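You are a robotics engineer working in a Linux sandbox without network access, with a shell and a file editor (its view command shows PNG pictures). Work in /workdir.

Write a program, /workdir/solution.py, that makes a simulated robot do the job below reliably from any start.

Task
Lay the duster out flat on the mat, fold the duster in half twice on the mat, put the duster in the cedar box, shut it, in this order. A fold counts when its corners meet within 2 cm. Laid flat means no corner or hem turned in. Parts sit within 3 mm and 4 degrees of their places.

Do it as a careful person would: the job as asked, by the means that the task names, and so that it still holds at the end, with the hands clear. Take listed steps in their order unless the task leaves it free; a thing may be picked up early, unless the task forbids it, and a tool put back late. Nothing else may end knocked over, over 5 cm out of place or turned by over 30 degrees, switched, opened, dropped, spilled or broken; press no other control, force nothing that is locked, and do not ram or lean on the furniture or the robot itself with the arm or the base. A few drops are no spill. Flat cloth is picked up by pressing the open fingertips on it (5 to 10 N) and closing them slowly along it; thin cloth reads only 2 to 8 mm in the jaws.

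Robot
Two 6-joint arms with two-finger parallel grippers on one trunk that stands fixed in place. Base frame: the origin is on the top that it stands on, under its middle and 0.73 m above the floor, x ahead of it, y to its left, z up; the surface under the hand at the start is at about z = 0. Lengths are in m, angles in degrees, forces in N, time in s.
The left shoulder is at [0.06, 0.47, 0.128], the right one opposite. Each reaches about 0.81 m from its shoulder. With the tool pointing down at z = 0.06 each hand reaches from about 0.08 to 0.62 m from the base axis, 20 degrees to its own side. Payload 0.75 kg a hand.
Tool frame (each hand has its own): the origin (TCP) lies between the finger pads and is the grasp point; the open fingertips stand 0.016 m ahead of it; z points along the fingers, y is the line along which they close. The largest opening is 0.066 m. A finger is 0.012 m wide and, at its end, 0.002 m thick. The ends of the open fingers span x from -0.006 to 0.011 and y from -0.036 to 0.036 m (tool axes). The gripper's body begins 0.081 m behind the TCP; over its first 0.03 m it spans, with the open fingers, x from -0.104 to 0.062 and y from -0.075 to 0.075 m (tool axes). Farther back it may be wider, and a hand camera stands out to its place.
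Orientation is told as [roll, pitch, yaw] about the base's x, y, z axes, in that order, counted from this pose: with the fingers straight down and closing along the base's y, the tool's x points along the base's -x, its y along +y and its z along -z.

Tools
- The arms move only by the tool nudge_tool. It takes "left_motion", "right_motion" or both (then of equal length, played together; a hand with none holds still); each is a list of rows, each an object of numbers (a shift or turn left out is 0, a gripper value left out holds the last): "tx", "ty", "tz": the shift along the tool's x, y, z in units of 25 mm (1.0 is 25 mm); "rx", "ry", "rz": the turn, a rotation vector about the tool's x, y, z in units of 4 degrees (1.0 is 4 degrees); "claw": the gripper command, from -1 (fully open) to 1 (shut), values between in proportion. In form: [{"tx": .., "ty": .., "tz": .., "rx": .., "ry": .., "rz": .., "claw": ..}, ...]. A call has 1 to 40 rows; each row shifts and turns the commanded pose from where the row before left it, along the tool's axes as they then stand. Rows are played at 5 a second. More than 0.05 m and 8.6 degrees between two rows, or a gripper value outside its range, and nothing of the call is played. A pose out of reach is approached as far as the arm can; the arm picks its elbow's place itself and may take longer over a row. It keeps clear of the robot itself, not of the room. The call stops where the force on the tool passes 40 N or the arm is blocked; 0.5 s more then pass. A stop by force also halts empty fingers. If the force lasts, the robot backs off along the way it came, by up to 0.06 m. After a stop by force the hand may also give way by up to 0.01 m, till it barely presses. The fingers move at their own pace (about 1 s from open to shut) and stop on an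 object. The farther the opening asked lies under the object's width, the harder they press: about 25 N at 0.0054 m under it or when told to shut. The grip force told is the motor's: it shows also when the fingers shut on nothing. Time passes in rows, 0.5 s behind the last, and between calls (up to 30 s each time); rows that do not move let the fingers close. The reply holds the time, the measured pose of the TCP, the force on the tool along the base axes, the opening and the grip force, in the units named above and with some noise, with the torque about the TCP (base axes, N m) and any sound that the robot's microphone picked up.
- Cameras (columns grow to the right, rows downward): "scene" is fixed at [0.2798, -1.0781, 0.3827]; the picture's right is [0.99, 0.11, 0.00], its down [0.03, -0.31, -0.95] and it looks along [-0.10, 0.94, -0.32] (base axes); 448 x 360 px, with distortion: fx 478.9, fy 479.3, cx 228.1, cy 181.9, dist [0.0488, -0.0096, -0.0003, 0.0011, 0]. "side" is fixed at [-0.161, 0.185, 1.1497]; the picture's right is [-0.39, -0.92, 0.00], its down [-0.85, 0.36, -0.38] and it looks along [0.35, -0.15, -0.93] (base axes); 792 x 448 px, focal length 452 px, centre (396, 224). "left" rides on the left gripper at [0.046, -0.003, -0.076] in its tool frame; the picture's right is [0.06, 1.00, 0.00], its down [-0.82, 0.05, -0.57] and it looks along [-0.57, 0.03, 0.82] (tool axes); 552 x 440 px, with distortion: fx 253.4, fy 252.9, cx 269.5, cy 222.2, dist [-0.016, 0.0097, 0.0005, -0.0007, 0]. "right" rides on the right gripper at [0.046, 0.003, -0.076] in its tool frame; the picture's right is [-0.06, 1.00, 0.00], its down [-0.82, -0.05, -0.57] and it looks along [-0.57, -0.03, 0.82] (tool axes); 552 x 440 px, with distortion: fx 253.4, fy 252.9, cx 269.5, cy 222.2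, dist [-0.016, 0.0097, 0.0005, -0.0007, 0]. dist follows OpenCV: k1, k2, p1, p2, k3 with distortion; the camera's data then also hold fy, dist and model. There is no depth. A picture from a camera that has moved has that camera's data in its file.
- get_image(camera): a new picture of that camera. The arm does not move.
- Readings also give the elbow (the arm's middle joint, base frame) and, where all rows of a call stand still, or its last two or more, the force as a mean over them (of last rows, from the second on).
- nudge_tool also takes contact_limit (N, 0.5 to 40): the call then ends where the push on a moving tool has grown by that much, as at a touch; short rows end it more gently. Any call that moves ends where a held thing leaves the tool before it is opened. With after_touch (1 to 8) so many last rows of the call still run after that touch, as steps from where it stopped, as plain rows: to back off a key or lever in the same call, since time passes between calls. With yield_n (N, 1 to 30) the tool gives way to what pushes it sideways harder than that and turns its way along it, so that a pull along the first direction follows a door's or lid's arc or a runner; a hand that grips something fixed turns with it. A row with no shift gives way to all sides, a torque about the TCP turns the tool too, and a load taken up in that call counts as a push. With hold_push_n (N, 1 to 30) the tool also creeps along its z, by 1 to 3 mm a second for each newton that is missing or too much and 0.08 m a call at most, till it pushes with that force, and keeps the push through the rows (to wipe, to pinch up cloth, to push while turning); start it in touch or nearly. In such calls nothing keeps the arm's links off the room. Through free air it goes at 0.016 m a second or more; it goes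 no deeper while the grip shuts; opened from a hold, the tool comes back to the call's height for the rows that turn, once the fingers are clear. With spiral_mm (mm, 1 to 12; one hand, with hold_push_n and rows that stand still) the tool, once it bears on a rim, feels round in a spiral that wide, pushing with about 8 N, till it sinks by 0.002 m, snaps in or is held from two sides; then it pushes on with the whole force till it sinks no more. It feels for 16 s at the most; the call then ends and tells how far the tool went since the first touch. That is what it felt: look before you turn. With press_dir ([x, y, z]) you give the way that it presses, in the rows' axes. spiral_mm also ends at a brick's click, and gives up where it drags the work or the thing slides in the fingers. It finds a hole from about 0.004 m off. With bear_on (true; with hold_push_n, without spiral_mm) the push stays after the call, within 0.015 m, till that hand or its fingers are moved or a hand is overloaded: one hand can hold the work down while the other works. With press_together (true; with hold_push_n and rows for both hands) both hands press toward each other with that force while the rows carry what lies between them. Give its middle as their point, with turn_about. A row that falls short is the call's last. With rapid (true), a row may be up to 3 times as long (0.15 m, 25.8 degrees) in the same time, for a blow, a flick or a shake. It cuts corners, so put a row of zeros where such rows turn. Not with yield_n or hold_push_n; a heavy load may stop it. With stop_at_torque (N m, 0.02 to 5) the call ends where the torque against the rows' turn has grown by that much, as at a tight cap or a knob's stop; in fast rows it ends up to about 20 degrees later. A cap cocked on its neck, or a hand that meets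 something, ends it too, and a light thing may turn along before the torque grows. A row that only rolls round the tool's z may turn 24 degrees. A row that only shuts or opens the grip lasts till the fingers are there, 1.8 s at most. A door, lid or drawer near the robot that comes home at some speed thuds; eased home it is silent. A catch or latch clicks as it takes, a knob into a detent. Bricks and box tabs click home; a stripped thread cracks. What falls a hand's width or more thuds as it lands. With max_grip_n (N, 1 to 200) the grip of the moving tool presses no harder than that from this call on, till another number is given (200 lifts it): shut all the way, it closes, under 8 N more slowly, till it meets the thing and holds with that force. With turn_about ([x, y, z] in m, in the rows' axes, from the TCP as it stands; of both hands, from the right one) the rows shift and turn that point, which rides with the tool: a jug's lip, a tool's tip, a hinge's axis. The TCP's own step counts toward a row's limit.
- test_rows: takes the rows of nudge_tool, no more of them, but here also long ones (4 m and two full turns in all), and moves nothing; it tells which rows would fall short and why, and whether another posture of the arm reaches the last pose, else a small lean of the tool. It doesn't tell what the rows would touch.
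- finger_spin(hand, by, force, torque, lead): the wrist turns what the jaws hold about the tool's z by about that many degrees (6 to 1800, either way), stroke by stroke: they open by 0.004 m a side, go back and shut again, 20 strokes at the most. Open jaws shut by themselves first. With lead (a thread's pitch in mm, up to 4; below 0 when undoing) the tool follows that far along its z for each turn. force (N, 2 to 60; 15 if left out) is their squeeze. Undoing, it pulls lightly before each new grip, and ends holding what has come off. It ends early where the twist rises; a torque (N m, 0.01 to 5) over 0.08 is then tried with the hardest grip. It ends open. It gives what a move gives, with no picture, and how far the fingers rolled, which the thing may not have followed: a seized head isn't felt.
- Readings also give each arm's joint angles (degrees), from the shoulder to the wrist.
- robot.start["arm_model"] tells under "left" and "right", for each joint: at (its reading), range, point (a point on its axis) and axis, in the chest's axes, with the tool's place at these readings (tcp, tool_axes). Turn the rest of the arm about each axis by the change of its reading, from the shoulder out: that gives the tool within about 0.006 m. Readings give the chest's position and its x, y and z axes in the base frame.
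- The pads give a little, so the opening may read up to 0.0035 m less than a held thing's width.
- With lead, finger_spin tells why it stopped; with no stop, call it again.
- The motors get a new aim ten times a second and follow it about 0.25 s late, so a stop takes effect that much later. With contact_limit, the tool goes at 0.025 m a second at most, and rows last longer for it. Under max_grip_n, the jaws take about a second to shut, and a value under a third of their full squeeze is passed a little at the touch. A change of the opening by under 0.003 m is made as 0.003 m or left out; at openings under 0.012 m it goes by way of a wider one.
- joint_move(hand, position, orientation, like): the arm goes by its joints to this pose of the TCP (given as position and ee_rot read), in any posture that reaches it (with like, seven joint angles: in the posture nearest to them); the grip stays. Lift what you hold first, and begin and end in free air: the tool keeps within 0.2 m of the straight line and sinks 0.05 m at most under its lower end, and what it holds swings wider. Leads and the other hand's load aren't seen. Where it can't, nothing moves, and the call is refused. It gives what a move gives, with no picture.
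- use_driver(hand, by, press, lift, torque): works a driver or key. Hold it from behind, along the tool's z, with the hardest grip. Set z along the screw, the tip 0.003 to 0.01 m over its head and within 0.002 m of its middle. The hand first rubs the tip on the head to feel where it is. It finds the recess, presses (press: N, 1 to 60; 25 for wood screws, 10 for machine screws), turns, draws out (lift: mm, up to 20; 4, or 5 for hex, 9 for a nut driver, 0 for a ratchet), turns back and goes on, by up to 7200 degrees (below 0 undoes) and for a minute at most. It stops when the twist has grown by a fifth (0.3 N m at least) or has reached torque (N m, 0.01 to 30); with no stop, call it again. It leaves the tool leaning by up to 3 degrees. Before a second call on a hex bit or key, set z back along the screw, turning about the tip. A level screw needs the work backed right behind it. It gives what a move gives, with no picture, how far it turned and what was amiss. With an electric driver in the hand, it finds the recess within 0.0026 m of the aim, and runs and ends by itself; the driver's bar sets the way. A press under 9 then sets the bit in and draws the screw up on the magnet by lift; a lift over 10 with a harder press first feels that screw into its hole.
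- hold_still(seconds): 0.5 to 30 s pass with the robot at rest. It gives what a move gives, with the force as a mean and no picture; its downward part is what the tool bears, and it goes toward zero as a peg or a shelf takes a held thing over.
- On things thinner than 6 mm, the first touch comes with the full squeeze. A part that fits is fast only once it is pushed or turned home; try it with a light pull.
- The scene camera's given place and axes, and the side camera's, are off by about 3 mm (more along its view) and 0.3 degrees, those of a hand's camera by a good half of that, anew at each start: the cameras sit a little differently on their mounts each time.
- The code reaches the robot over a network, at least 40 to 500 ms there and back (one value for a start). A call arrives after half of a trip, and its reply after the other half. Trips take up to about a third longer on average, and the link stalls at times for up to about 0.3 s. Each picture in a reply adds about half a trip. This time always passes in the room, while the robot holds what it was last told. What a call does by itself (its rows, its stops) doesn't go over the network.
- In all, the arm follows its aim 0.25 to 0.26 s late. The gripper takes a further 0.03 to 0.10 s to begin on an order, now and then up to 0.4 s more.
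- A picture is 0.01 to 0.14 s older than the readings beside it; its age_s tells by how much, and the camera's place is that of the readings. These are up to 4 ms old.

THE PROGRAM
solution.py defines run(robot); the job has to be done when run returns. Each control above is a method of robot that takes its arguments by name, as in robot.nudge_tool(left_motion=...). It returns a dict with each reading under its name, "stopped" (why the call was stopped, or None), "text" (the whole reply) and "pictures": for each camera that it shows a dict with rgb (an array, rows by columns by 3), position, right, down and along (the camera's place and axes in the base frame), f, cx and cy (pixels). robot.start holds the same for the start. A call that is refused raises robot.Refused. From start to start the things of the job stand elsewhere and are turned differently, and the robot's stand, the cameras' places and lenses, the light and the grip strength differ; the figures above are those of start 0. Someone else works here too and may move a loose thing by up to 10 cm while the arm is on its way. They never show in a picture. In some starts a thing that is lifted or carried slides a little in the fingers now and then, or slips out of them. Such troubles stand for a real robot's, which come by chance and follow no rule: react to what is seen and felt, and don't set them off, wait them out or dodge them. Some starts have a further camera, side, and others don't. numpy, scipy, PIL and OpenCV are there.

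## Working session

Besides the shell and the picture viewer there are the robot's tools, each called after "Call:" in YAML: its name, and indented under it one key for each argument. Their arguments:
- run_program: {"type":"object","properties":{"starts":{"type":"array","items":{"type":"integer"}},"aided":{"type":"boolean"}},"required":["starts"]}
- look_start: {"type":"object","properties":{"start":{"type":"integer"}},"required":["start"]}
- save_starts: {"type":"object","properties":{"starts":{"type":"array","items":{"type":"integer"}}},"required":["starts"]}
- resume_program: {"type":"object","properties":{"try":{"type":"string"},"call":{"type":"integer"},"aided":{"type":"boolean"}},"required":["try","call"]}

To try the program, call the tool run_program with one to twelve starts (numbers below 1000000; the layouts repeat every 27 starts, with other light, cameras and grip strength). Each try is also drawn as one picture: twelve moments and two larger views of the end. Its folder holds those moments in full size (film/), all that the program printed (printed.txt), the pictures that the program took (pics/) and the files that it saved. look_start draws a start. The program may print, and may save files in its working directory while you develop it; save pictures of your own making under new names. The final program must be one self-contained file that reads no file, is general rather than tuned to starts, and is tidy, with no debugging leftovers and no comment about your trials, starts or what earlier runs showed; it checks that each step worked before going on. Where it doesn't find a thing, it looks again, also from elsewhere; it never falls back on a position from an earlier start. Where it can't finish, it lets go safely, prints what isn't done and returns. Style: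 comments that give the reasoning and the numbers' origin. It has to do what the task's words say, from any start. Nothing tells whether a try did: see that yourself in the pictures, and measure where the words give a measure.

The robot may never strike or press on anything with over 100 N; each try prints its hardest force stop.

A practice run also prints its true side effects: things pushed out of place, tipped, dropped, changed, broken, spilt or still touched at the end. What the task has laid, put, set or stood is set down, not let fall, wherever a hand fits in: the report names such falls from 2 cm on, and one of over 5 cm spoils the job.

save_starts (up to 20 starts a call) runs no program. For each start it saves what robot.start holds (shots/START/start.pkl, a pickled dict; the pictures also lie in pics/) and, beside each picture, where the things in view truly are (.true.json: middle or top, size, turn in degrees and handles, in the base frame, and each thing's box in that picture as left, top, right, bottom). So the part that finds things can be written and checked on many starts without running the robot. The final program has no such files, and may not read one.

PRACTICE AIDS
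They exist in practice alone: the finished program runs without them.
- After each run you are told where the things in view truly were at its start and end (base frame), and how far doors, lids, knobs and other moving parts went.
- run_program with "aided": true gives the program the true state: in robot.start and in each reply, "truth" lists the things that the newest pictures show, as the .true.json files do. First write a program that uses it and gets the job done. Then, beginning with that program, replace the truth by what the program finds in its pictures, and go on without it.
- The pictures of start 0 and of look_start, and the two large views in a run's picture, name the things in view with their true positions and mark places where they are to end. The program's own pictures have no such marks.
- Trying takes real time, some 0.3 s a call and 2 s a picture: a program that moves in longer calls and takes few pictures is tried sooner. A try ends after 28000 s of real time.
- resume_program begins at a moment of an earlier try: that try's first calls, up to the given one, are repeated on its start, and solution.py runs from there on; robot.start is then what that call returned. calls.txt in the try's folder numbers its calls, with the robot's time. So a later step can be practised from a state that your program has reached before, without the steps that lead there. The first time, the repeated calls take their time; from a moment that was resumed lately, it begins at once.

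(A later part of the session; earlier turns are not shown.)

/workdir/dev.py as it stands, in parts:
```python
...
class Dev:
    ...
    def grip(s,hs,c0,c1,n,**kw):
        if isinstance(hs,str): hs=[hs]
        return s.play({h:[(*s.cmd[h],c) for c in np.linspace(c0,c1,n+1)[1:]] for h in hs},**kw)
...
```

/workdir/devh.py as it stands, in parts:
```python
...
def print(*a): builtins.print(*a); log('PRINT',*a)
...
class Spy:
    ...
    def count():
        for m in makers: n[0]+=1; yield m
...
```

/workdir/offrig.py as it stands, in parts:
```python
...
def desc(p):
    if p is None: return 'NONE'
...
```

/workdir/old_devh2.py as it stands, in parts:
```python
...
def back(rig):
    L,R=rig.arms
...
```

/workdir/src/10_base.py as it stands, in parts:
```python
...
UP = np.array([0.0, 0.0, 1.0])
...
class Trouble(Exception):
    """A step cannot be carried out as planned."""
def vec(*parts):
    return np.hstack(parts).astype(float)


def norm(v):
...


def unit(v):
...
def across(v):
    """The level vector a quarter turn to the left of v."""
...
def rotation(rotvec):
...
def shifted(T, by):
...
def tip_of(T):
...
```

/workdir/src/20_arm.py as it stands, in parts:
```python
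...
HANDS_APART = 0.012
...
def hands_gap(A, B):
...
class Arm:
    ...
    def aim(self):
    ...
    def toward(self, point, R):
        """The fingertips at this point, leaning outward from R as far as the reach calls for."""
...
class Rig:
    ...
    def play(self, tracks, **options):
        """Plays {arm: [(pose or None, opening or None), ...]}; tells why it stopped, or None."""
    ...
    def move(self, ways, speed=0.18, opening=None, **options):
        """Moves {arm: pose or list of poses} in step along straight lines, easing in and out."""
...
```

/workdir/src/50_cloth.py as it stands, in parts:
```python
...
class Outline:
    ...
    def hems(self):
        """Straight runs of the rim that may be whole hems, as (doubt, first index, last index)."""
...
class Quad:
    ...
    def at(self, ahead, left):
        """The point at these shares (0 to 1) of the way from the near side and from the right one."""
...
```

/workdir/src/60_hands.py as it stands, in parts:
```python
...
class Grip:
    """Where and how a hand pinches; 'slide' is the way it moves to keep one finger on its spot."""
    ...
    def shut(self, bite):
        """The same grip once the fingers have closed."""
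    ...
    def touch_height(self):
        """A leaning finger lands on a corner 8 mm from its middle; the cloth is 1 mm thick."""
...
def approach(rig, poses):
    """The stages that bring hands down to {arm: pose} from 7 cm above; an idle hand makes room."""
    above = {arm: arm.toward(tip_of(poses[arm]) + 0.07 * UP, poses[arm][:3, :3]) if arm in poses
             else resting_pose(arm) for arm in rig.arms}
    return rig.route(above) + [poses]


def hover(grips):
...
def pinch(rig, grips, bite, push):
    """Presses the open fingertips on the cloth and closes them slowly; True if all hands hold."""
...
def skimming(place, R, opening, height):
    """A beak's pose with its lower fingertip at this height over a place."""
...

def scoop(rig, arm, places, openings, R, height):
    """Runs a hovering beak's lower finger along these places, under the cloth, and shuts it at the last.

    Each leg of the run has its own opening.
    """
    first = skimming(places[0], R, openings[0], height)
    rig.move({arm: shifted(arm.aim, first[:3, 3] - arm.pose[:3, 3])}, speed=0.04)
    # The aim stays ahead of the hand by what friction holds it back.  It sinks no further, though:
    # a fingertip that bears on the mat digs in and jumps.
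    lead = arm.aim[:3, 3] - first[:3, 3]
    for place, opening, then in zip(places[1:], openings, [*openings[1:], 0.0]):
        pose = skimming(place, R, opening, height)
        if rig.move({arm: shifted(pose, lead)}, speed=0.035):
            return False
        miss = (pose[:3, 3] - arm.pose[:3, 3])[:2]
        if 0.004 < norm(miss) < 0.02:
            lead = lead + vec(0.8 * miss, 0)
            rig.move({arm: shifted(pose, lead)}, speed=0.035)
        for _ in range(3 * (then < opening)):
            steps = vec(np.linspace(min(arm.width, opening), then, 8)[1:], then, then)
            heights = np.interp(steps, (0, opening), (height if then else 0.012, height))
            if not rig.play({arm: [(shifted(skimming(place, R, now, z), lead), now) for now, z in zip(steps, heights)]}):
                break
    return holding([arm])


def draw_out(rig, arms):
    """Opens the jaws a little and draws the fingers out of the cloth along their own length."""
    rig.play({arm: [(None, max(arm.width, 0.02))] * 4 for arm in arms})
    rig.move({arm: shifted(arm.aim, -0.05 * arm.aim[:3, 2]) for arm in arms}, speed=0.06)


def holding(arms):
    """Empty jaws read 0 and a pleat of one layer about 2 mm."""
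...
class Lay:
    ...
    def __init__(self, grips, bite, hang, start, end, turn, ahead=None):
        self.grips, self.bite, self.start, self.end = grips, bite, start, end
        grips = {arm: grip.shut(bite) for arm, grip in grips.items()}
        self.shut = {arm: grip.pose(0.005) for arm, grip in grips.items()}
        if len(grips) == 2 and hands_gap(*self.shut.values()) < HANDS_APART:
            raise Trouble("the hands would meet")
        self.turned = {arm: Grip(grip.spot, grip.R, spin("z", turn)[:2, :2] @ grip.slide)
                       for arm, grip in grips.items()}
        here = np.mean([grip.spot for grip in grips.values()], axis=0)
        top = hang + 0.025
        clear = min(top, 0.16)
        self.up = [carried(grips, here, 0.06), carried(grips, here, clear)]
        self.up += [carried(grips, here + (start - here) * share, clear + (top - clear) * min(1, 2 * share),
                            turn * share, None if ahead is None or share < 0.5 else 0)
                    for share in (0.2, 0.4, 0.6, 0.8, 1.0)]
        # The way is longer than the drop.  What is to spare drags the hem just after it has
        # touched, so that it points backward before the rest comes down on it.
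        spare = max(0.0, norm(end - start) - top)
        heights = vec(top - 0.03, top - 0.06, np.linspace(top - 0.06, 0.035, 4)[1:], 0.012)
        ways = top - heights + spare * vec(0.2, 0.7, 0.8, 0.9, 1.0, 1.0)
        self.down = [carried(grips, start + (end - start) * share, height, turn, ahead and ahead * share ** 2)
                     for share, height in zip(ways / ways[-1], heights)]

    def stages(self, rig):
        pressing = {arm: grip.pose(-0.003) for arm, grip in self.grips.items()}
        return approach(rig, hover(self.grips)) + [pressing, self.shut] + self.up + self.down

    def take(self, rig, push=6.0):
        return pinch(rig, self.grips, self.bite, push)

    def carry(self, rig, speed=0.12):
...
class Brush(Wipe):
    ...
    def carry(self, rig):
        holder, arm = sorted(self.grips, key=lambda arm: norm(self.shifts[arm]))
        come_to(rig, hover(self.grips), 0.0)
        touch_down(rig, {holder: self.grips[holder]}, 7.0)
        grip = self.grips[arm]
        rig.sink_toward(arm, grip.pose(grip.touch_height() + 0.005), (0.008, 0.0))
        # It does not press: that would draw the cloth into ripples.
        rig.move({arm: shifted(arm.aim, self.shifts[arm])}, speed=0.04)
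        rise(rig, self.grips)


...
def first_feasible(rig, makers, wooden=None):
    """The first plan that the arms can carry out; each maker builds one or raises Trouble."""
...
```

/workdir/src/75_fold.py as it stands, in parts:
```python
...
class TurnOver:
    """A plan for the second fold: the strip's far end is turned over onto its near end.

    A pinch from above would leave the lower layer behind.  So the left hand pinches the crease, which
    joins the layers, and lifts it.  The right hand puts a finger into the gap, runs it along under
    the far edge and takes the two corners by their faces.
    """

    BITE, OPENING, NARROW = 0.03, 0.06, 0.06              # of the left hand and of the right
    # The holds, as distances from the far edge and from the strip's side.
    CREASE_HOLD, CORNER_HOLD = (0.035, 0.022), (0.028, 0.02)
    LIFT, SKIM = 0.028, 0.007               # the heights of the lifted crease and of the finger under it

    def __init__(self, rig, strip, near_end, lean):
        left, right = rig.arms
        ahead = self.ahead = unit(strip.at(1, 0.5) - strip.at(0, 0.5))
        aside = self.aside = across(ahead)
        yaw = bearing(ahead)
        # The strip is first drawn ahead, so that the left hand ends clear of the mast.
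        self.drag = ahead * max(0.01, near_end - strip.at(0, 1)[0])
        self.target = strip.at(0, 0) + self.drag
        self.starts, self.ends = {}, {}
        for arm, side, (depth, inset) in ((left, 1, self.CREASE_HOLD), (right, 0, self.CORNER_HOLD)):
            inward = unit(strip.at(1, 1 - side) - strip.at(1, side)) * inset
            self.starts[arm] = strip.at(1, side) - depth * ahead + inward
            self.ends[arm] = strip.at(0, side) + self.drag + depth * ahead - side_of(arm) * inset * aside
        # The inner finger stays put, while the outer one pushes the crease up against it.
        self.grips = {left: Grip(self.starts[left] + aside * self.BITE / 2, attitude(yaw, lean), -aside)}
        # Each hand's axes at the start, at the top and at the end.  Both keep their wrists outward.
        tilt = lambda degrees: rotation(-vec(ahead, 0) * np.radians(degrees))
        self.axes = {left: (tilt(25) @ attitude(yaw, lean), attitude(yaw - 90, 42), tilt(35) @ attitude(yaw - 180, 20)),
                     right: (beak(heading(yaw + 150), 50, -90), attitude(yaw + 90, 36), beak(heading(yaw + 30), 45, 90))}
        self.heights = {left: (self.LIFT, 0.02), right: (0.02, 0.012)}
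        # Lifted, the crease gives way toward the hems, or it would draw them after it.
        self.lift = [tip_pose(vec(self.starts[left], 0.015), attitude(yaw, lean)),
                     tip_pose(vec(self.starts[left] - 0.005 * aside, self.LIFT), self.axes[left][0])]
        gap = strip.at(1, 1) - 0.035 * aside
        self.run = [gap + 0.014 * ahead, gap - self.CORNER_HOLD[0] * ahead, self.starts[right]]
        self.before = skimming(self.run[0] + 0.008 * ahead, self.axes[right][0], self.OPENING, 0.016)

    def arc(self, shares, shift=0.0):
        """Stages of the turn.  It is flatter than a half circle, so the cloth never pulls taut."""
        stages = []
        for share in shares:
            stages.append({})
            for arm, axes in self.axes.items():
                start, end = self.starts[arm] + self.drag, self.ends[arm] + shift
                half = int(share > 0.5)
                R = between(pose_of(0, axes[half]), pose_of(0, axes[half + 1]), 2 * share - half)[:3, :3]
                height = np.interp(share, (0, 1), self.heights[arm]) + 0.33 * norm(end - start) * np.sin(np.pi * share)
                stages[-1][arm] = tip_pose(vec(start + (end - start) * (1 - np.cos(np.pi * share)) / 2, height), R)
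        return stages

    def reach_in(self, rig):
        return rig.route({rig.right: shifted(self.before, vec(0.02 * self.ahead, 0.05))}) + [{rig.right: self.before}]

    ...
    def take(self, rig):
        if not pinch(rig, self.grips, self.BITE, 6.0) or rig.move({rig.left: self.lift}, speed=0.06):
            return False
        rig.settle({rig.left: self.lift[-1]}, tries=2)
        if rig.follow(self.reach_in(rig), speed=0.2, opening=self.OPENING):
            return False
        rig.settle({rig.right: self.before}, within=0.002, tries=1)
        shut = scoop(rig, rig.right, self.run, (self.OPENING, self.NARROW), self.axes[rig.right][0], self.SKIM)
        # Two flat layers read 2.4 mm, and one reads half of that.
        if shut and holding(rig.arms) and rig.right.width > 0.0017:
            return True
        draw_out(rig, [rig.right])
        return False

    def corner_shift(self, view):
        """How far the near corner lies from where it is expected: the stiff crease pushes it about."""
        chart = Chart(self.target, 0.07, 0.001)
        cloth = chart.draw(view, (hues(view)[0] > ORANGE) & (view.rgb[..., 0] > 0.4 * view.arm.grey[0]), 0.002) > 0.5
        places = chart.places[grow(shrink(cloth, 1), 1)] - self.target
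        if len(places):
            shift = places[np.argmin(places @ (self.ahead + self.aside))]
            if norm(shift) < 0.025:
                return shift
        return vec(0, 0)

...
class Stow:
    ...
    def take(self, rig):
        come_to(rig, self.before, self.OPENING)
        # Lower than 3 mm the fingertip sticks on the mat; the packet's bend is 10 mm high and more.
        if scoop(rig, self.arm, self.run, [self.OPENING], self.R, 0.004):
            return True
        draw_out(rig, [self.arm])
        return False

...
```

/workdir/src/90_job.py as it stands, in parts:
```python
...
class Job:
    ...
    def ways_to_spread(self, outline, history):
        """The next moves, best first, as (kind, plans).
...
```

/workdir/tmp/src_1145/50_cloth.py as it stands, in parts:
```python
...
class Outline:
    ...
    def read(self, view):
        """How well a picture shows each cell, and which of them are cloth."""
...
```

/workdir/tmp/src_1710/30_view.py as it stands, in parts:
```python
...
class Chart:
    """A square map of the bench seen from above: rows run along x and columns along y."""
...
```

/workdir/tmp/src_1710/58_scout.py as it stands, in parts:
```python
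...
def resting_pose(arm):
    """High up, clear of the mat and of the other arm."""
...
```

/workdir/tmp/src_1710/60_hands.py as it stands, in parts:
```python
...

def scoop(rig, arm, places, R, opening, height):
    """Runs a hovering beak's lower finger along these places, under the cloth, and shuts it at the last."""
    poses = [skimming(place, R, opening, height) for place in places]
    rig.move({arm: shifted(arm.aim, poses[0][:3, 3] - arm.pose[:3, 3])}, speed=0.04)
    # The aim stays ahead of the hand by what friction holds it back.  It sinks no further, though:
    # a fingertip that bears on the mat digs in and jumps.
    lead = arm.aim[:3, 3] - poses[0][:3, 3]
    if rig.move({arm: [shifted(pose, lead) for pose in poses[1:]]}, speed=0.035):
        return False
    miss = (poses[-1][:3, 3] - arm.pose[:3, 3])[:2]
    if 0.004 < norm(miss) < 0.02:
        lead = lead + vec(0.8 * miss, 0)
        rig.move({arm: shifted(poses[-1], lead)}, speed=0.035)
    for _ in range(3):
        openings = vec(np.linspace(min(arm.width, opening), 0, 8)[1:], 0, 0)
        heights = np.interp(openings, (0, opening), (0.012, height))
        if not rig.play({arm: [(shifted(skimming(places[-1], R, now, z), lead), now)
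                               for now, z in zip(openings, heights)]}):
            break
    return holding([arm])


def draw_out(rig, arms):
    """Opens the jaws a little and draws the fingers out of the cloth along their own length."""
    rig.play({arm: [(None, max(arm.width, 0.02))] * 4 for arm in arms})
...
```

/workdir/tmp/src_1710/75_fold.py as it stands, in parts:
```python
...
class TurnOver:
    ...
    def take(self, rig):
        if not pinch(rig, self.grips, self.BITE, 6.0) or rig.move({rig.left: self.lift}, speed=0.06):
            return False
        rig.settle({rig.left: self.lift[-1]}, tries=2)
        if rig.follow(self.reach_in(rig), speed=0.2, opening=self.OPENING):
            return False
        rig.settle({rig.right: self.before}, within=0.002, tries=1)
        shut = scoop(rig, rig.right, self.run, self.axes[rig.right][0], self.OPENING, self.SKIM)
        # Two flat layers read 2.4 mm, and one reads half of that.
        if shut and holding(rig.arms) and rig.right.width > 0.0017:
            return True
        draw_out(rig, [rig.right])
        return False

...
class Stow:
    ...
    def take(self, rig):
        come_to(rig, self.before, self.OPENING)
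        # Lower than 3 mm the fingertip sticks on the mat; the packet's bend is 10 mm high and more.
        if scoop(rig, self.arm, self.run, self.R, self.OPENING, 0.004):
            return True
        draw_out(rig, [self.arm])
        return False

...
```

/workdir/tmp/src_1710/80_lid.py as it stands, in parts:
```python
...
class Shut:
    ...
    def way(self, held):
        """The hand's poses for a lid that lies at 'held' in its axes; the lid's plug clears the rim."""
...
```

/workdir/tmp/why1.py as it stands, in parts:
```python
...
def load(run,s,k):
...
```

```bash
cd /workdir && python3 - <<'EOF'
def sub(f,a,b):
    s=open(f).read(); assert s.count(a)==1,(f,a,s.count(a)); open(f,'w').write(s.replace(a,b))
H='src/60_hands.py'
s=open(H).read()
a=s.index('def scoop('); b=s.index('def draw_out(')
s=s[:a]+'''def scoop(rig, arm, places, R, opening, height):
    """Runs a hovering beak's lower finger along these places, under the cloth, and shuts it at the last."""
    poses = [skimming(place, R, opening, height) for place in places]
    rig.move({arm: shifted(arm.aim, poses[0][:3, 3] - arm.pose[:3, 3])}, speed=0.04)
    # The aim stays ahead of the hand by what friction holds it back.  It sinks no further, though:
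    # a fingertip that bears on the mat digs in and jumps.
    lead = arm.aim[:3, 3] - poses[0][:3, 3]
    for pose in poses[1:]:
        if rig.move({arm: shifted(pose, lead)}, speed=0.035):
            return False
        miss = (pose[:3, 3] - arm.pose[:3, 3])[:2]
        if 0.004 < norm(miss) < 0.02:
            lead = lead + vec(0.8 * miss, 0)
            rig.move({arm: shifted(pose, lead)}, speed=0.035)
    for _ in range(3):
        openings = vec(np.linspace(min(arm.width, opening), 0, 8)[1:], 0, 0)
        heights = np.interp(openings, (0, opening), (0.012, height))
        if not rig.play({arm: [(shifted(skimming(places[-1], R, now, z), lead), now)
                               for now, z in zip(openings, heights)]}):
            break
    return holding([arm])


'''+s[b:]
open(H,'w').write(s)
sub(H,'''    """The stages that bring hands down to {arm: pose} from 7 cm above; an idle hand makes room."""
    above = {arm: arm.toward(tip_of(poses[arm]) + 0.07 * UP, poses[arm][:3, :3]) if arm in poses
             else resting_pose(arm) for arm in rig.arms}
''','''    """The stages that bring hands down to {arm: pose} from 7 cm above."""
    above = {arm: arm.toward(tip_of(pose) + 0.07 * UP, pose[:3, :3]) for arm, pose in poses.items()}
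''')
sub(H,'''        self.shut = {arm: grip.pose(0.005) for arm, grip in grips.items()}
        if len(grips) == 2 and hands_gap(*self.shut.values()) < HANDS_APART:
            raise Trouble("the hands would meet")
''','''        self.shut = {arm: grip.pose(0.005) for arm, grip in grips.items()}
        self.order = [self.grips]
        if len(grips) == 2 and hands_gap(*self.shut.values()) < HANDS_APART:
            # Where the hands would meet, the right one pinches first and leans out of the way.
            left, right = grips
            away = rotation(vec(across(unit(grips[right].spot - grips[left].spot)), 0) * np.radians(30))
            grips[right] = Grip(grips[right].spot, away @ grips[right].R, grips[right].slide)
            self.shut[right] = grips[right].pose(0.012)
            self.order = [{arm: self.grips[arm]} for arm in (right, left)]
''')
sub(H,'''        pressing = {arm: grip.pose(-0.003) for arm, grip in self.grips.items()}
        return approach(rig, hover(self.grips)) + [pressing, self.shut] + self.up + self.down

    def take(self, rig, push=6.0):
        return pinch(rig, self.grips, self.bite, push)
''','''        stages = []
        for grips in self.order:
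            stages += approach(rig, hover(grips)) + [{arm: grip.pose(-0.003) for arm, grip in grips.items()},
                                                     {arm: self.shut[arm] for arm in grips}]
        return stages + self.up + self.down

    def take(self, rig, push=6.0):
        *first, last = self.order
        for grips in first:
            if not pinch(rig, grips, self.bite, push) or rig.move({arm: self.shut[arm] for arm in grips}):
                return False
        return pinch(rig, last, self.bite, push) and holding(self.grips)
''')
sub(H,'grip.pose(grip.touch_height() + 0.005)','grip.pose(grip.touch_height() + 0.008)')
D='src/75_fold.py'
sub(D,'BITE, OPENING, NARROW = 0.03, 0.06, 0.06              # of the left hand and of the right','BITE, OPENING = 0.03, 0.05              # of the left hand and of the right')
sub(D,'scoop(rig, rig.right, self.run, (self.OPENING, self.NARROW), self.axes[rig.right][0], self.SKIM)','scoop(rig, rig.right, self.run, self.axes[rig.right][0], self.OPENING, self.SKIM)')
sub(D,'scoop(rig, self.arm, self.run, [self.OPENING], self.R, 0.004)','scoop(rig, self.arm, self.run, self.R, self.OPENING, 0.004)')
sub(D,'''    # The holds, as distances from the far edge and from the strip's side.
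    CREASE_HOLD, CORNER_HOLD = (0.035, 0.022), (0.028, 0.02)
''','''    # The holds and the finger's entry, as distances from the far edge and from the strip's side.  They
    # leave 13 mm between the left fingers and the right hand's upper one.
    CREASE_HOLD, CORNER_HOLD, ENTRY = (0.055, 0.022), (0.028, 0.02), (0.014, 0.038)
    # On its run the finger pushes the cloth ahead of it: back from the far edge, and toward the hems.
    PUSHED_BACK, PUSHED_ASIDE = 0.008, 0.012
''')
sub(D,'''        self.target = strip.at(0, 0) + self.drag
''','''        self.target = strip.at(0, 0) + self.drag
        self.drag = self.drag + self.PUSHED_ASIDE * aside
''')
sub(D,'''        # The inner finger stays put, while''','''        self.ends[right] -= self.PUSHED_BACK * ahead
        # The inner finger stays put, while''')
sub(D,'''        gap = strip.at(1, 1) - 0.035 * aside
        self.run = [gap + 0.014 * ahead, gap - self.CORNER_HOLD[0] * ahead, self.starts[right]]
''','''        gap = strip.at(1, 1) - self.ENTRY[1] * aside
        self.run = [gap + 0.014 * ahead, gap - self.ENTRY[0] * ahead, self.starts[right]]
''')
sub(D,'chart = Chart(self.target, 0.07, 0.001)','chart = Chart(self.target, 0.1, 0.001)')
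sub(D,'if norm(shift) < 0.025:','if norm(shift) < 0.04:')
EOF
cat > tmp/why2.py <<'EOF'
from why1 import *
import time
for run,ss in(('084',(38,40,41,37,39,46)),):
  for s in ss:
    for f in sorted(glob.glob('/workdir/runs/%s_start%d/out*.pkl'%(run,s))):
        k=int(f[-7:-4]); job,o,d=load(run,s,k)
        if d['tag']!='ends': continue
        t=time.time(); res=[]
        for kind,mk in job.ways_to_spread(o,['corner','ends']):
            p=first_feasible(job.rig,mk,job.scout.wooden); res.append(kind+':'+('-' if p is None else desc(p)+str(len(p.order))))
            if p: break
        print(s,k,'%.2f'%o.openness,res,'%.1fs'%(time.time()-t))
EOF
cd tmp && python3 why2.py | cut -c1-220
```

```text
38 4 0.48 ["hem:[('l', [382, 11], -40, 0), ('r', [280, -143], -28, 0)] [451, -146][81, -146]2"] 0.9s
38 6 0.44 ["hem:[('l', [413, 6], -29, 0), ('r', [295, -126], 145, 0)] [451, -146][81, -146]2"] 1.0s
38 8 0.40 ["hem:[('l', [411, -3], -24, 0), ('r', [308, -145], -31, 0)] [451, -146][81, -146]2"] 0.8s
38 10 0.43 ["hem:[('l', [412, -14], -20, 10), ('r', [296, -154], -34, 0)] [451, -146][81, -146]2"] 0.8s
38 12 0.44 ["hem:[('l', [401, -10], -22, 0), ('r', [284, -149], -34, 0)] [451, -146][81, -146]2"] 0.8s
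38 14 0.46 ['hem:-', 'hem:-', 'hem:-', "corner:[('r', [412, -259], 119, 0)] [271, 54][261, -356]1"] 38.9s
40 3 0.52 ["hem:[('l', [405, 22], -51, 0), ('r', [290, -116], 141, 0)] [461, -148][91, -148]2"] 0.7s
40 5 0.48 ["hem:[('l', [437, -16], -37, 10), ('r', [289, -147], 137, 0)] [461, -148][91, -148]2"] 0.7s
40 9 0.48 ["hem:[('l', [366, -36], -23, 35), ('r', [316, -147], 162, 35)] [461, -148][91, -148]2"] 6.0s
40 12 0.50 ["corner:[('r', [333, -203], 59, 0)] [281, 52][271, -358]1"] 0.4s
40 14 0.53 ["hem:[('l', [332, -8], -20, 0), ('r', [286, -204], -3, 0)] [461, -148][91, -148]2"] 0.7s
41 3 0.53 ['hem:-', "corner:[('r', [319, -167], 2, 0)] [283, 53][273, -357]1"] 1.8s
41 5 0.51 ["hem:[('l', [393, 7], -38, 0), ('r', [277, -146], -25, 0)] [463, -147][93, -147]2"] 1.0s
41 7 0.18 ["corner:[('r', [426, -235], 111, 0)] [283, 53][273, -357]1"] 0.8s
41 9 0.30 ["corner:[('r', [427, -264], 68, 0)] [283, 53][273, -357]1"] 0.6s
41 11 0.31 ["corner:[('r', [414, -279], 73, 0)] [283, 53][273, -357]1"] 0.6s
41 13 0.68 ["corner:[('r', [302, -18], -64, 0)] [283, 53][273, -357]1"] 1.1s
41 15 0.49 ["hem:[('l', [418, 1], -41, 0), ('r', [314, -126], 140, 0)] [463, -147][93, -147]2"] 0.6s
37 3 0.50 ["hem:[('l', [419, -6], -39, 10), ('r', [281, -140], 137, 0)] [456, -145][86, -145]2"] 0.7s
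37 6 0.47 ["hem:[('l', [407, 15], -45, 0), ('r', [283, -162], -25, 0)] [456, -145][86, -145]1"] 1.0s
39 3 0.35 ["hem:[('l', [405, -21], -23, 25), ('r', [341, -128], -43, 25)] [454, -153][84, -153]2"] 3.0s
39 5 0.56 ["hem:[('l', [386, 2], -42, 0), ('r', [264, -173], -31, 0)] [454, -153][84, -153]1"] 0.7s
46 4 0.47 ["hem:[('l', [381, 7], -30, 0), ('r', [305, -122], -42, 0)] [451, -143][81, -143]2"] 1.0s
46 6 0.52 ["hem:[('l', [355, -5], -16, 0), ('r', [263, -188], -22, 0)] [451, -143][81, -143]1"] 0.7s
46 8 0.51 ["hem:[('l', [399, 29], -45, 0), ('r', [278, -157], -26, 0)] [451, -143][81, -143]1"] 0.7s
```

```bash
cd /workdir && ls && wc -l src/* && cat exp.py && cat build.py
```

```text
__pycache__
allv.py
build.py
cal.py
calfit.py
cornv.py
crop.py
dev.py
devh.py
exp.py
lag.py
last.sh
mont.py
off.py
offrig.py
old_devh.py
old_devh2.py
outv.py
pick.py
pics
pinv.py
prof.sh
rep.sh
runs
scv.py
sheet.py
shots
show.sh
solution.py
src
start0
t1.py
t2.py
tmp
topv.py
   96 src/10_base.py
  286 src/20_arm.py
   85 src/30_view.py
  172 src/40_mat.py
  164 src/50_cloth.py
  123 src/55_box.py
  176 src/58_scout.py
  297 src/60_hands.py
  120 src/70_flat.py
  173 src/75_fold.py
   60 src/80_lid.py
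  272 src/90_job.py
 2024 total
MOST_LAYS=14; MOST_ROUNDS=1
_strict=Quad.is_folded
def _folded(q,l,w):
    log('STRICT',_strict(q,l,w)); return np.abs(q.sides-[l,w,l,w]).max()<0.025 and q.stray<0.02
Quad.is_folded=_folded
if START%2: TurnOver.NARROW=0.024
import sys,glob
def lib(upto='99'): return '\n\n'.join(open(f).read() for f in sorted(glob.glob('/workdir/src/[0-9]*.py')) if f.split('/')[-1][:2]<=upto)
if __name__=='__main__':
    s=lib(sys.argv[1] if len(sys.argv)>1 else '99')
    for f in sys.argv[2:]: s+='\n\n'+open(f).read()
    open('/workdir/solution.py','w').write(s); compile(s,'solution.py','exec')
```

```bash
cd /workdir && cat src/10_base.py src/20_arm.py
```

```text
import itertools
import re

import cv2
import numpy as np
from scipy import ndimage
from scipy.optimize import least_squares

# ---------------------------------------------------------------- geometry

UP = np.array([0.0, 0.0, 1.0])
FINGERS_DOWN = np.diag([-1.0, 1.0, -1.0])   # the tool's axes at roll = pitch = yaw = 0
TIP_AHEAD = 0.016                           # fingertips ahead of the TCP
FULL_OPENING = 0.066


class Trouble(Exception):
    """A step cannot be carried out as planned."""


def vec(*parts):
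    return np.hstack(parts).astype(float)


def norm(v):
    return float(np.linalg.norm(v))


def unit(v):
    return np.asarray(v, float) / max(norm(v), 1e-12)


def heading(degrees):
    return vec(np.cos(np.radians(degrees)), np.sin(np.radians(degrees)))


def bearing(v):
    return float(np.degrees(np.arctan2(v[1], v[0])))


def across(v):
    """The level vector a quarter turn to the left of v."""
    return vec(-v[1], v[0])


def wrap(angle, period=360.0):
    return (angle + period / 2) % period - period / 2


def rotation(rotvec):
    return cv2.Rodrigues(np.asarray(rotvec, float))[0]


def rotvec_of(R):
    axis = 0.5 * vec(R[2, 1] - R[1, 2], R[0, 2] - R[2, 0], R[1, 0] - R[0, 1])
    cosine = (np.trace(R) - 1) / 2
    if cosine < -0.99:
        return cv2.Rodrigues(np.ascontiguousarray(R))[0].ravel()
    return unit(axis) * np.arctan2(norm(axis), cosine)


def spin(axis, degrees):
    return rotation(np.eye(3)["xyz".index(axis)] * np.radians(degrees))


def pose_of(position, R):
    T = np.eye(4)
    T[:3, :3], T[:3, 3] = R, position
    return T


def inverse(T):
    return pose_of(-T[:3, :3].T @ T[:3, 3], T[:3, :3].T)


def shifted(T, by):
    return pose_of(T[:3, 3] + by, T[:3, :3])


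def between(A, B, share):
    turn = rotvec_of(A[:3, :3].T @ B[:3, :3])
    return pose_of(A[:3, 3] + share * (B[:3, 3] - A[:3, 3]), A[:3, :3] @ rotation(share * turn))


def attitude(yaw, lean=0.0):
    """Fingers down, closing across the yaw, leaning toward the yaw: both tips stay level."""
    return spin("z", yaw) @ spin("y", -lean) @ FINGERS_DOWN


def tip_pose(point, R):
    """The TCP's pose that puts the fingertips at this point."""
    return pose_of(point - TIP_AHEAD * R[:, 2], R)


def tip_of(T):
    return T[:3, 3] + TIP_AHEAD * T[:3, 2]
# ---------------------------------------------------------------- the arms

# Spread of an arm's errors: six joint offsets (rad), then the shift of its foot, the shift of
# its camera on the mount (m) and the camera's turn (rad).  The sizes are those of the data sheet:
# some millimetres and 2 to 6 degrees at the tool, mostly from the light wrist joints.
ERROR_SPREAD = vec(np.radians([0.5, 0.5, 0.5, 2.5, 2.5, 3.5]), [0.006] * 3, [0.002] * 3,
                   np.radians([0.2] * 3))

# A hand as three boxes in its tool's axes: the fingers' rail, the bracket with the camera, the wrist.
# The robot's own check of its rows leaves the bracket out, so two hands are kept apart here.
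HAND_PARTS = np.array([[(-0.05, -0.076, -0.105), (0.03, 0.076, -0.075)],
                       [(-0.124, -0.025, -0.145), (0.062, 0.025, -0.085)],
                       [(-0.05, -0.04, -0.2), (0.05, 0.04, -0.1)]])
HAND = np.vstack([list(itertools.product(*np.linspace(low, high, 5).T)) for low, high in HAND_PARTS])
HANDS_APART = 0.012


def placed(points, T):
    return points @ T[:3, :3].T + T[:3, 3]


def hands_gap(A, B):
    points = np.vstack([placed(HAND, inverse(A) @ B), placed(HAND, inverse(B) @ A)])[:, None]
    outside = np.maximum(np.maximum(HAND_PARTS[:, 0] - points, points - HAND_PARTS[:, 1]), 0)
    return np.linalg.norm(outside, axis=2).min()


class Arm:
    """One arm: its readings, its kinematics and its calibration.

    Poses are true ones, in the frame that the mat's grid fixes, unless they are called 'read'.
    """

    def __init__(self, name, start):
        model = start["arm_model"][name]
        chest = pose_of(start["chest position"], np.array(start["chest axes"]).T)
        self.name = name
        self.joints = [i for i, axis in enumerate(model["axis"]) if any(axis)]
        self.axes = [unit(chest[:3, :3] @ model["axis"][i]) for i in self.joints]
        self.points = [(chest @ vec(model["point"][i], 1))[:3] for i in self.joints]
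        self.rest_angles = np.radians(model["at"])[self.joints]
        self.limits = np.radians(model["range"])[self.joints]
        left, _, right = np.linalg.svd(np.array(model["tool_axes"]).T)
        self.rest_pose = chest @ pose_of(model["tcp"], left @ right)
        self.shoulder = self.points[1]
        self.errors = np.zeros(len(ERROR_SPREAD))
        self.update(start)
        self.forget_command()
        self.view = self.grey = None        # its camera's last picture, and the mat's colour in it

    def update(self, reply):
        roll, pitch, yaw = reply[self.name + "_ee_rot"]
        R = spin("z", yaw) @ spin("y", pitch) @ spin("x", roll) @ FINGERS_DOWN
        self.read_pose = pose_of(reply[self.name + "_position"], R)
        self.angles = np.radians(reply[self.name + "_joint angles"])[self.joints]
        self.width = reply[self.name + "_width"]
        self.force = vec(reply.get(self.name + "_mean force", reply[self.name + "_ft_force"]))

    def forget_command(self):
        """After a stop or a regulated push the robot goes on from where the tool is."""
        self.command, self.command_angles = self.read_pose, self.angles

    def chain(self, angles):
        """The tool's pose at these joint angles, and the Jacobian there."""
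        T, axes, points = np.eye(4), [], []
        for axis, point, change in zip(self.axes, self.points, angles - self.rest_angles):
            axes.append(T[:3, :3] @ axis)
            points.append(T[:3, :3] @ point + T[:3, 3])
            R = rotation(axis * change)
            T = T @ pose_of(point - R @ point, R)
        T = T @ self.rest_pose
        return T, np.hstack([np.cross(axes, T[:3, 3] - points), axes]).T

    def pose_at(self, angles, errors=None):
        errors = self.errors if errors is None else errors
        return shifted(self.chain(angles + errors[:6])[0], errors[6:9])

    def correction(self, angles, errors=None):
        """What turns a read pose at these joint readings into the true one."""
        return self.pose_at(angles, errors) @ inverse(self.chain(angles)[0])

    def camera_pose(self, angles, told, errors=None):
        errors = self.errors if errors is None else errors
        return self.correction(angles, errors) @ told @ pose_of(errors[9:12], rotation(errors[12:]))

    @property
    def pose(self):
        return self.correction(self.angles) @ self.read_pose

    @property
    def aim(self):
        return self.correction(self.command_angles) @ self.command

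    @property
    def tip(self):
        return tip_of(self.pose)

    def solve(self, pose, near=None, margin=2.0):
        """Joint readings that truly give this pose, or None if it is out of reach."""
        goal = shifted(pose, -self.errors[6:9])
        if near is None:
            near = self.posture_toward(pose)
        angles = near + self.errors[:6]
        for _ in range(40):
            T, J = self.chain(angles)
            miss = vec(goal[:3, 3] - T[:3, 3], rotvec_of(goal[:3, :3] @ T[:3, :3].T))
            if norm(miss) < 2e-5:
                angles = angles - self.errors[:6]
                room = np.minimum(angles - self.limits[:, 0], self.limits[:, 1] - angles)
                # A nearly straight elbow can neither feel nor hold a height.
                bent = angles[2] > np.radians(15 + margin)
                return angles if bent and room.min() > np.radians(margin) else None
            step = np.linalg.solve(J.T @ J + 1e-6 * np.eye(6), J.T @ miss)
            angles = angles + step * min(1.0, 0.4 / np.abs(step).max())
        return None

    def posture_toward(self, pose):
        """An elbow-up posture that faces this pose, as a first guess for solve."""
        facing = bearing(pose[:3, 3] - self.shoulder)
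        roll = wrap(bearing(pose[:3, 1]) - 90 - facing)
        sense = np.sign(self.axes[0][2])
        return np.radians([sense * facing, 15, 90, 0, 75, -sense * roll])

    def reaches(self, pose, margin=6.0):
        return self.solve(pose, margin=margin) is not None

    def toward(self, point, R):
        """The fingertips at this point, leaning outward from R as far as the reach calls for."""
        axis = -vec(across(unit((point - self.shoulder)[:2])), 0)
        for lean in range(0, 58, 3):
            pose = tip_pose(point, rotation(axis * np.radians(lean)) @ R)
            if self.reaches(pose):
                return pose
        raise Trouble(f"the {self.name} arm does not reach {np.round(point, 3)}")

    def rows(self, track):
        """Rows for a list of (pose, opening), and the command that they leave."""
        rows, command, angles = [], self.command, self.command_angles
        for pose, opening in track:
            solved = None if pose is None else self.solve(pose, angles, margin=-10.0)
            angles = angles if solved is None else solved
            goal = command if pose is None else inverse(self.correction(angles)) @ pose
            step = inverse(command) @ goal
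            amounts = vec(step[:3, 3] / 0.025, np.degrees(rotvec_of(step[:3, :3])) / 4)
            rows.append(dict(zip(("tx", "ty", "tz", "rx", "ry", "rz"), amounts.round(5).tolist())))
            if opening is not None:
                rows[-1]["claw"] = float(np.clip(1 - 2 * opening / FULL_OPENING, -1, 1))
            command = goal
        return rows, command, angles


class Rig:
    """Both arms and the cameras."""

    ROWS_PER_SECOND = 5
    MOST_ROWS = 40

    def __init__(self, robot):
        self.robot = robot
        self.left, self.right = Arm("left", robot.start), Arm("right", robot.start)
        self.arms = (self.left, self.right)
        for arm in self.arms:
            self.look(arm)

    def other(self, arm):
        return self.left if arm is self.right else self.right

    def play(self, tracks, **options):
        """Plays {arm: [(pose or None, opening or None), ...]}; tells why it stopped, or None."""
        count = max(len(track) for track in tracks.values())
        tracks = {arm: track + [(None, None)] * (count - len(track)) for arm, track in tracks.items()}
        for first in range(0, count, self.MOST_ROWS):
            plans = {arm: arm.rows(track[first:first + self.MOST_ROWS]) for arm, track in tracks.items()}
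            motions = {arm.name + "_motion": plan[0] for arm, plan in plans.items()}
            try:
                reply = self.robot.nudge_tool(**motions, **options)
            except self.robot.Refused as refusal:
                raise Trouble(f"a move was refused: {refusal}")
            for arm in self.arms:
                arm.update(reply)
            # Near the mast the robot may hold a hand back by a few millimetres, which cloth forgives.
            short = [float(way) + 0.001 * float(turn)
                     for way, turn in re.findall(r"short by ([\d.]+) m and ([\d.]+) degrees", reply["text"])]
            stopped = reply["stopped"] or ("out of reach" if max(short, default=0) > 0.011 else None)
            for arm, (_, command, angles) in plans.items():
                arm.command, arm.command_angles = command, angles
                if stopped or short or "hold_push_n" in options:
                    arm.forget_command()
            if stopped:
                return stopped
        return None

    def move(self, ways, speed=0.18, opening=None, **options):
        """Moves {arm: pose or list of poses} in step along straight lines, easing in and out."""
        ways = {arm: [arm.aim] + (way if isinstance(way, list) else [way]) for arm, way in ways.items()}
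        # 38 degrees a second stays under the 8.6 degrees that a plain row may turn.
        times, turn_rate = [0.0], np.radians(76 if options.get("rapid") else 38)
        for leg in range(len(next(iter(ways.values()))) - 1):
            steps = [inverse(way[leg]) @ way[leg + 1] for way in ways.values()]
            needs = [max(norm(step[:3, 3]) / speed, norm(rotvec_of(step[:3, :3])) / turn_rate) for step in steps]
            times.append(times[-1] + max(1e-4, *needs))
        count = int(np.ceil(times[-1] * self.ROWS_PER_SECOND + 1.5))
        pace = np.minimum(1, np.minimum(np.arange(count) + 1, count - np.arange(count)) / 2)
        moments = np.cumsum(pace) / pace.sum() * times[-1]
        places = np.interp(moments, times, np.arange(len(times)))
        legs = np.minimum(places.astype(int), len(times) - 2)
        tracks = {arm: [(between(way[leg], way[leg + 1], place - leg), opening)
                        for leg, place in zip(legs, places)] for arm, way in ways.items()}
        return self.play(tracks, **options)

    @staticmethod
    def ways(stages):
        """Each arm's poses in a list of {arm: pose}; an arm that a stage leaves out waits."""
        ways = {arm: [arm.aim] for stage in stages for arm in stage}
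        for stage in stages:
            for arm, way in ways.items():
                way.append(stage.get(arm, way[-1]))
        return {arm: way[1:] for arm, way in ways.items()}

    def follow(self, stages, **options):
        return self.move(self.ways(stages), **options)

    def route(self, goals):
        """Stages to {arm: pose} along straight lines in the joints, which never wind a wrist up."""
        ends = {arm: arm.solve(pose) for arm, pose in goals.items()}
        if any(end is None for end in ends.values()):
            raise Trouble("a pose is out of reach")
        return [{arm: arm.pose_at(arm.command_angles + (end - arm.command_angles) * share)
                 for arm, end in ends.items()} for share in (0.25, 0.5, 0.75)] + [goals]

    def travel(self, goals, opening=FULL_OPENING):
        """Takes empty hands through free air."""
        stopped = self.follow(self.route(goals), speed=0.24, opening=opening)
        if stopped:
            raise Trouble(f"a hand was stopped on its way: {stopped}")

    def allows(self, stages):
        """Whether the arms get through a list of {arm: pose} without meeting the robot itself."""
        if not all(arm.reaches(pose, margin=1.0) for stage in stages for arm, pose in stage.items()):
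            return False
        pair = {arm: arm.aim for arm in self.arms}
        for stage in stages:
            before, pair = pair, {**pair, **stage}
            for share in (0.5, 1.0):
                if hands_gap(*(between(before[arm], pair[arm], share) for arm in self.arms)) < HANDS_APART:
                    return False
        motions = {arm.name + "_motion": arm.rows([(pose, None) for pose in way])[0]
                   for arm, way in self.ways(stages).items()}
        try:
            return "short" not in self.robot.test_rows(**motions)["text"]
        except self.robot.Refused:
            return False

    def settle(self, goals, within=0.0015, tries=3):
        """Friction leaves the soft joints short of their aim: aims past it by what is missing."""
        for _ in range(tries):
            misses = {arm: (goal[:3, 3] - arm.pose[:3, 3], goal[:3, :3] @ arm.pose[:3, :3].T)
                      for arm, goal in goals.items()}
            if max(norm(shift) for shift, _ in misses.values()) > 0.025:
                raise Trouble("a hand is held back from its place")
            tracks = {arm: [(pose_of(arm.aim[:3, 3] + shift, turn @ arm.aim[:3, :3]), None), (None, None)]
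                      for arm, (shift, turn) in misses.items()
                      if max(norm(shift), 0.2 * norm(rotvec_of(turn))) > within}
            if not tracks:
                return
            self.play(tracks)

    def sink_toward(self, arm, goal, heights):
        """Comes down over a pose in steps, and puts right on each what the last one missed.

        A joint that turns back loses some millimetres to friction, so the hand never stops sinking.
        """
        for height in heights:
            miss = goal[:3, 3] + UP * height - arm.pose[:3, 3]
            turn = goal[:3, :3] @ arm.pose[:3, :3].T
            aim = pose_of(arm.aim[:3, 3] + vec(miss[:2], min(miss[2], -0.001)), turn @ arm.aim[:3, :3])
            if self.play({arm: [(between(arm.aim, aim, 0.6), None), (aim, None)] + [(None, None)] * 3}):
                return

    def jaws(self, arms, opening, rows=2, **options):
        return self.play({arm: [(None, opening)] * rows for arm in arms}, **options)

    def look(self, arm):
        picture = self.robot.get_image(camera=arm.name)["pictures"][arm.name]
        arm.view = View(picture, arm)
        return arm.view
```

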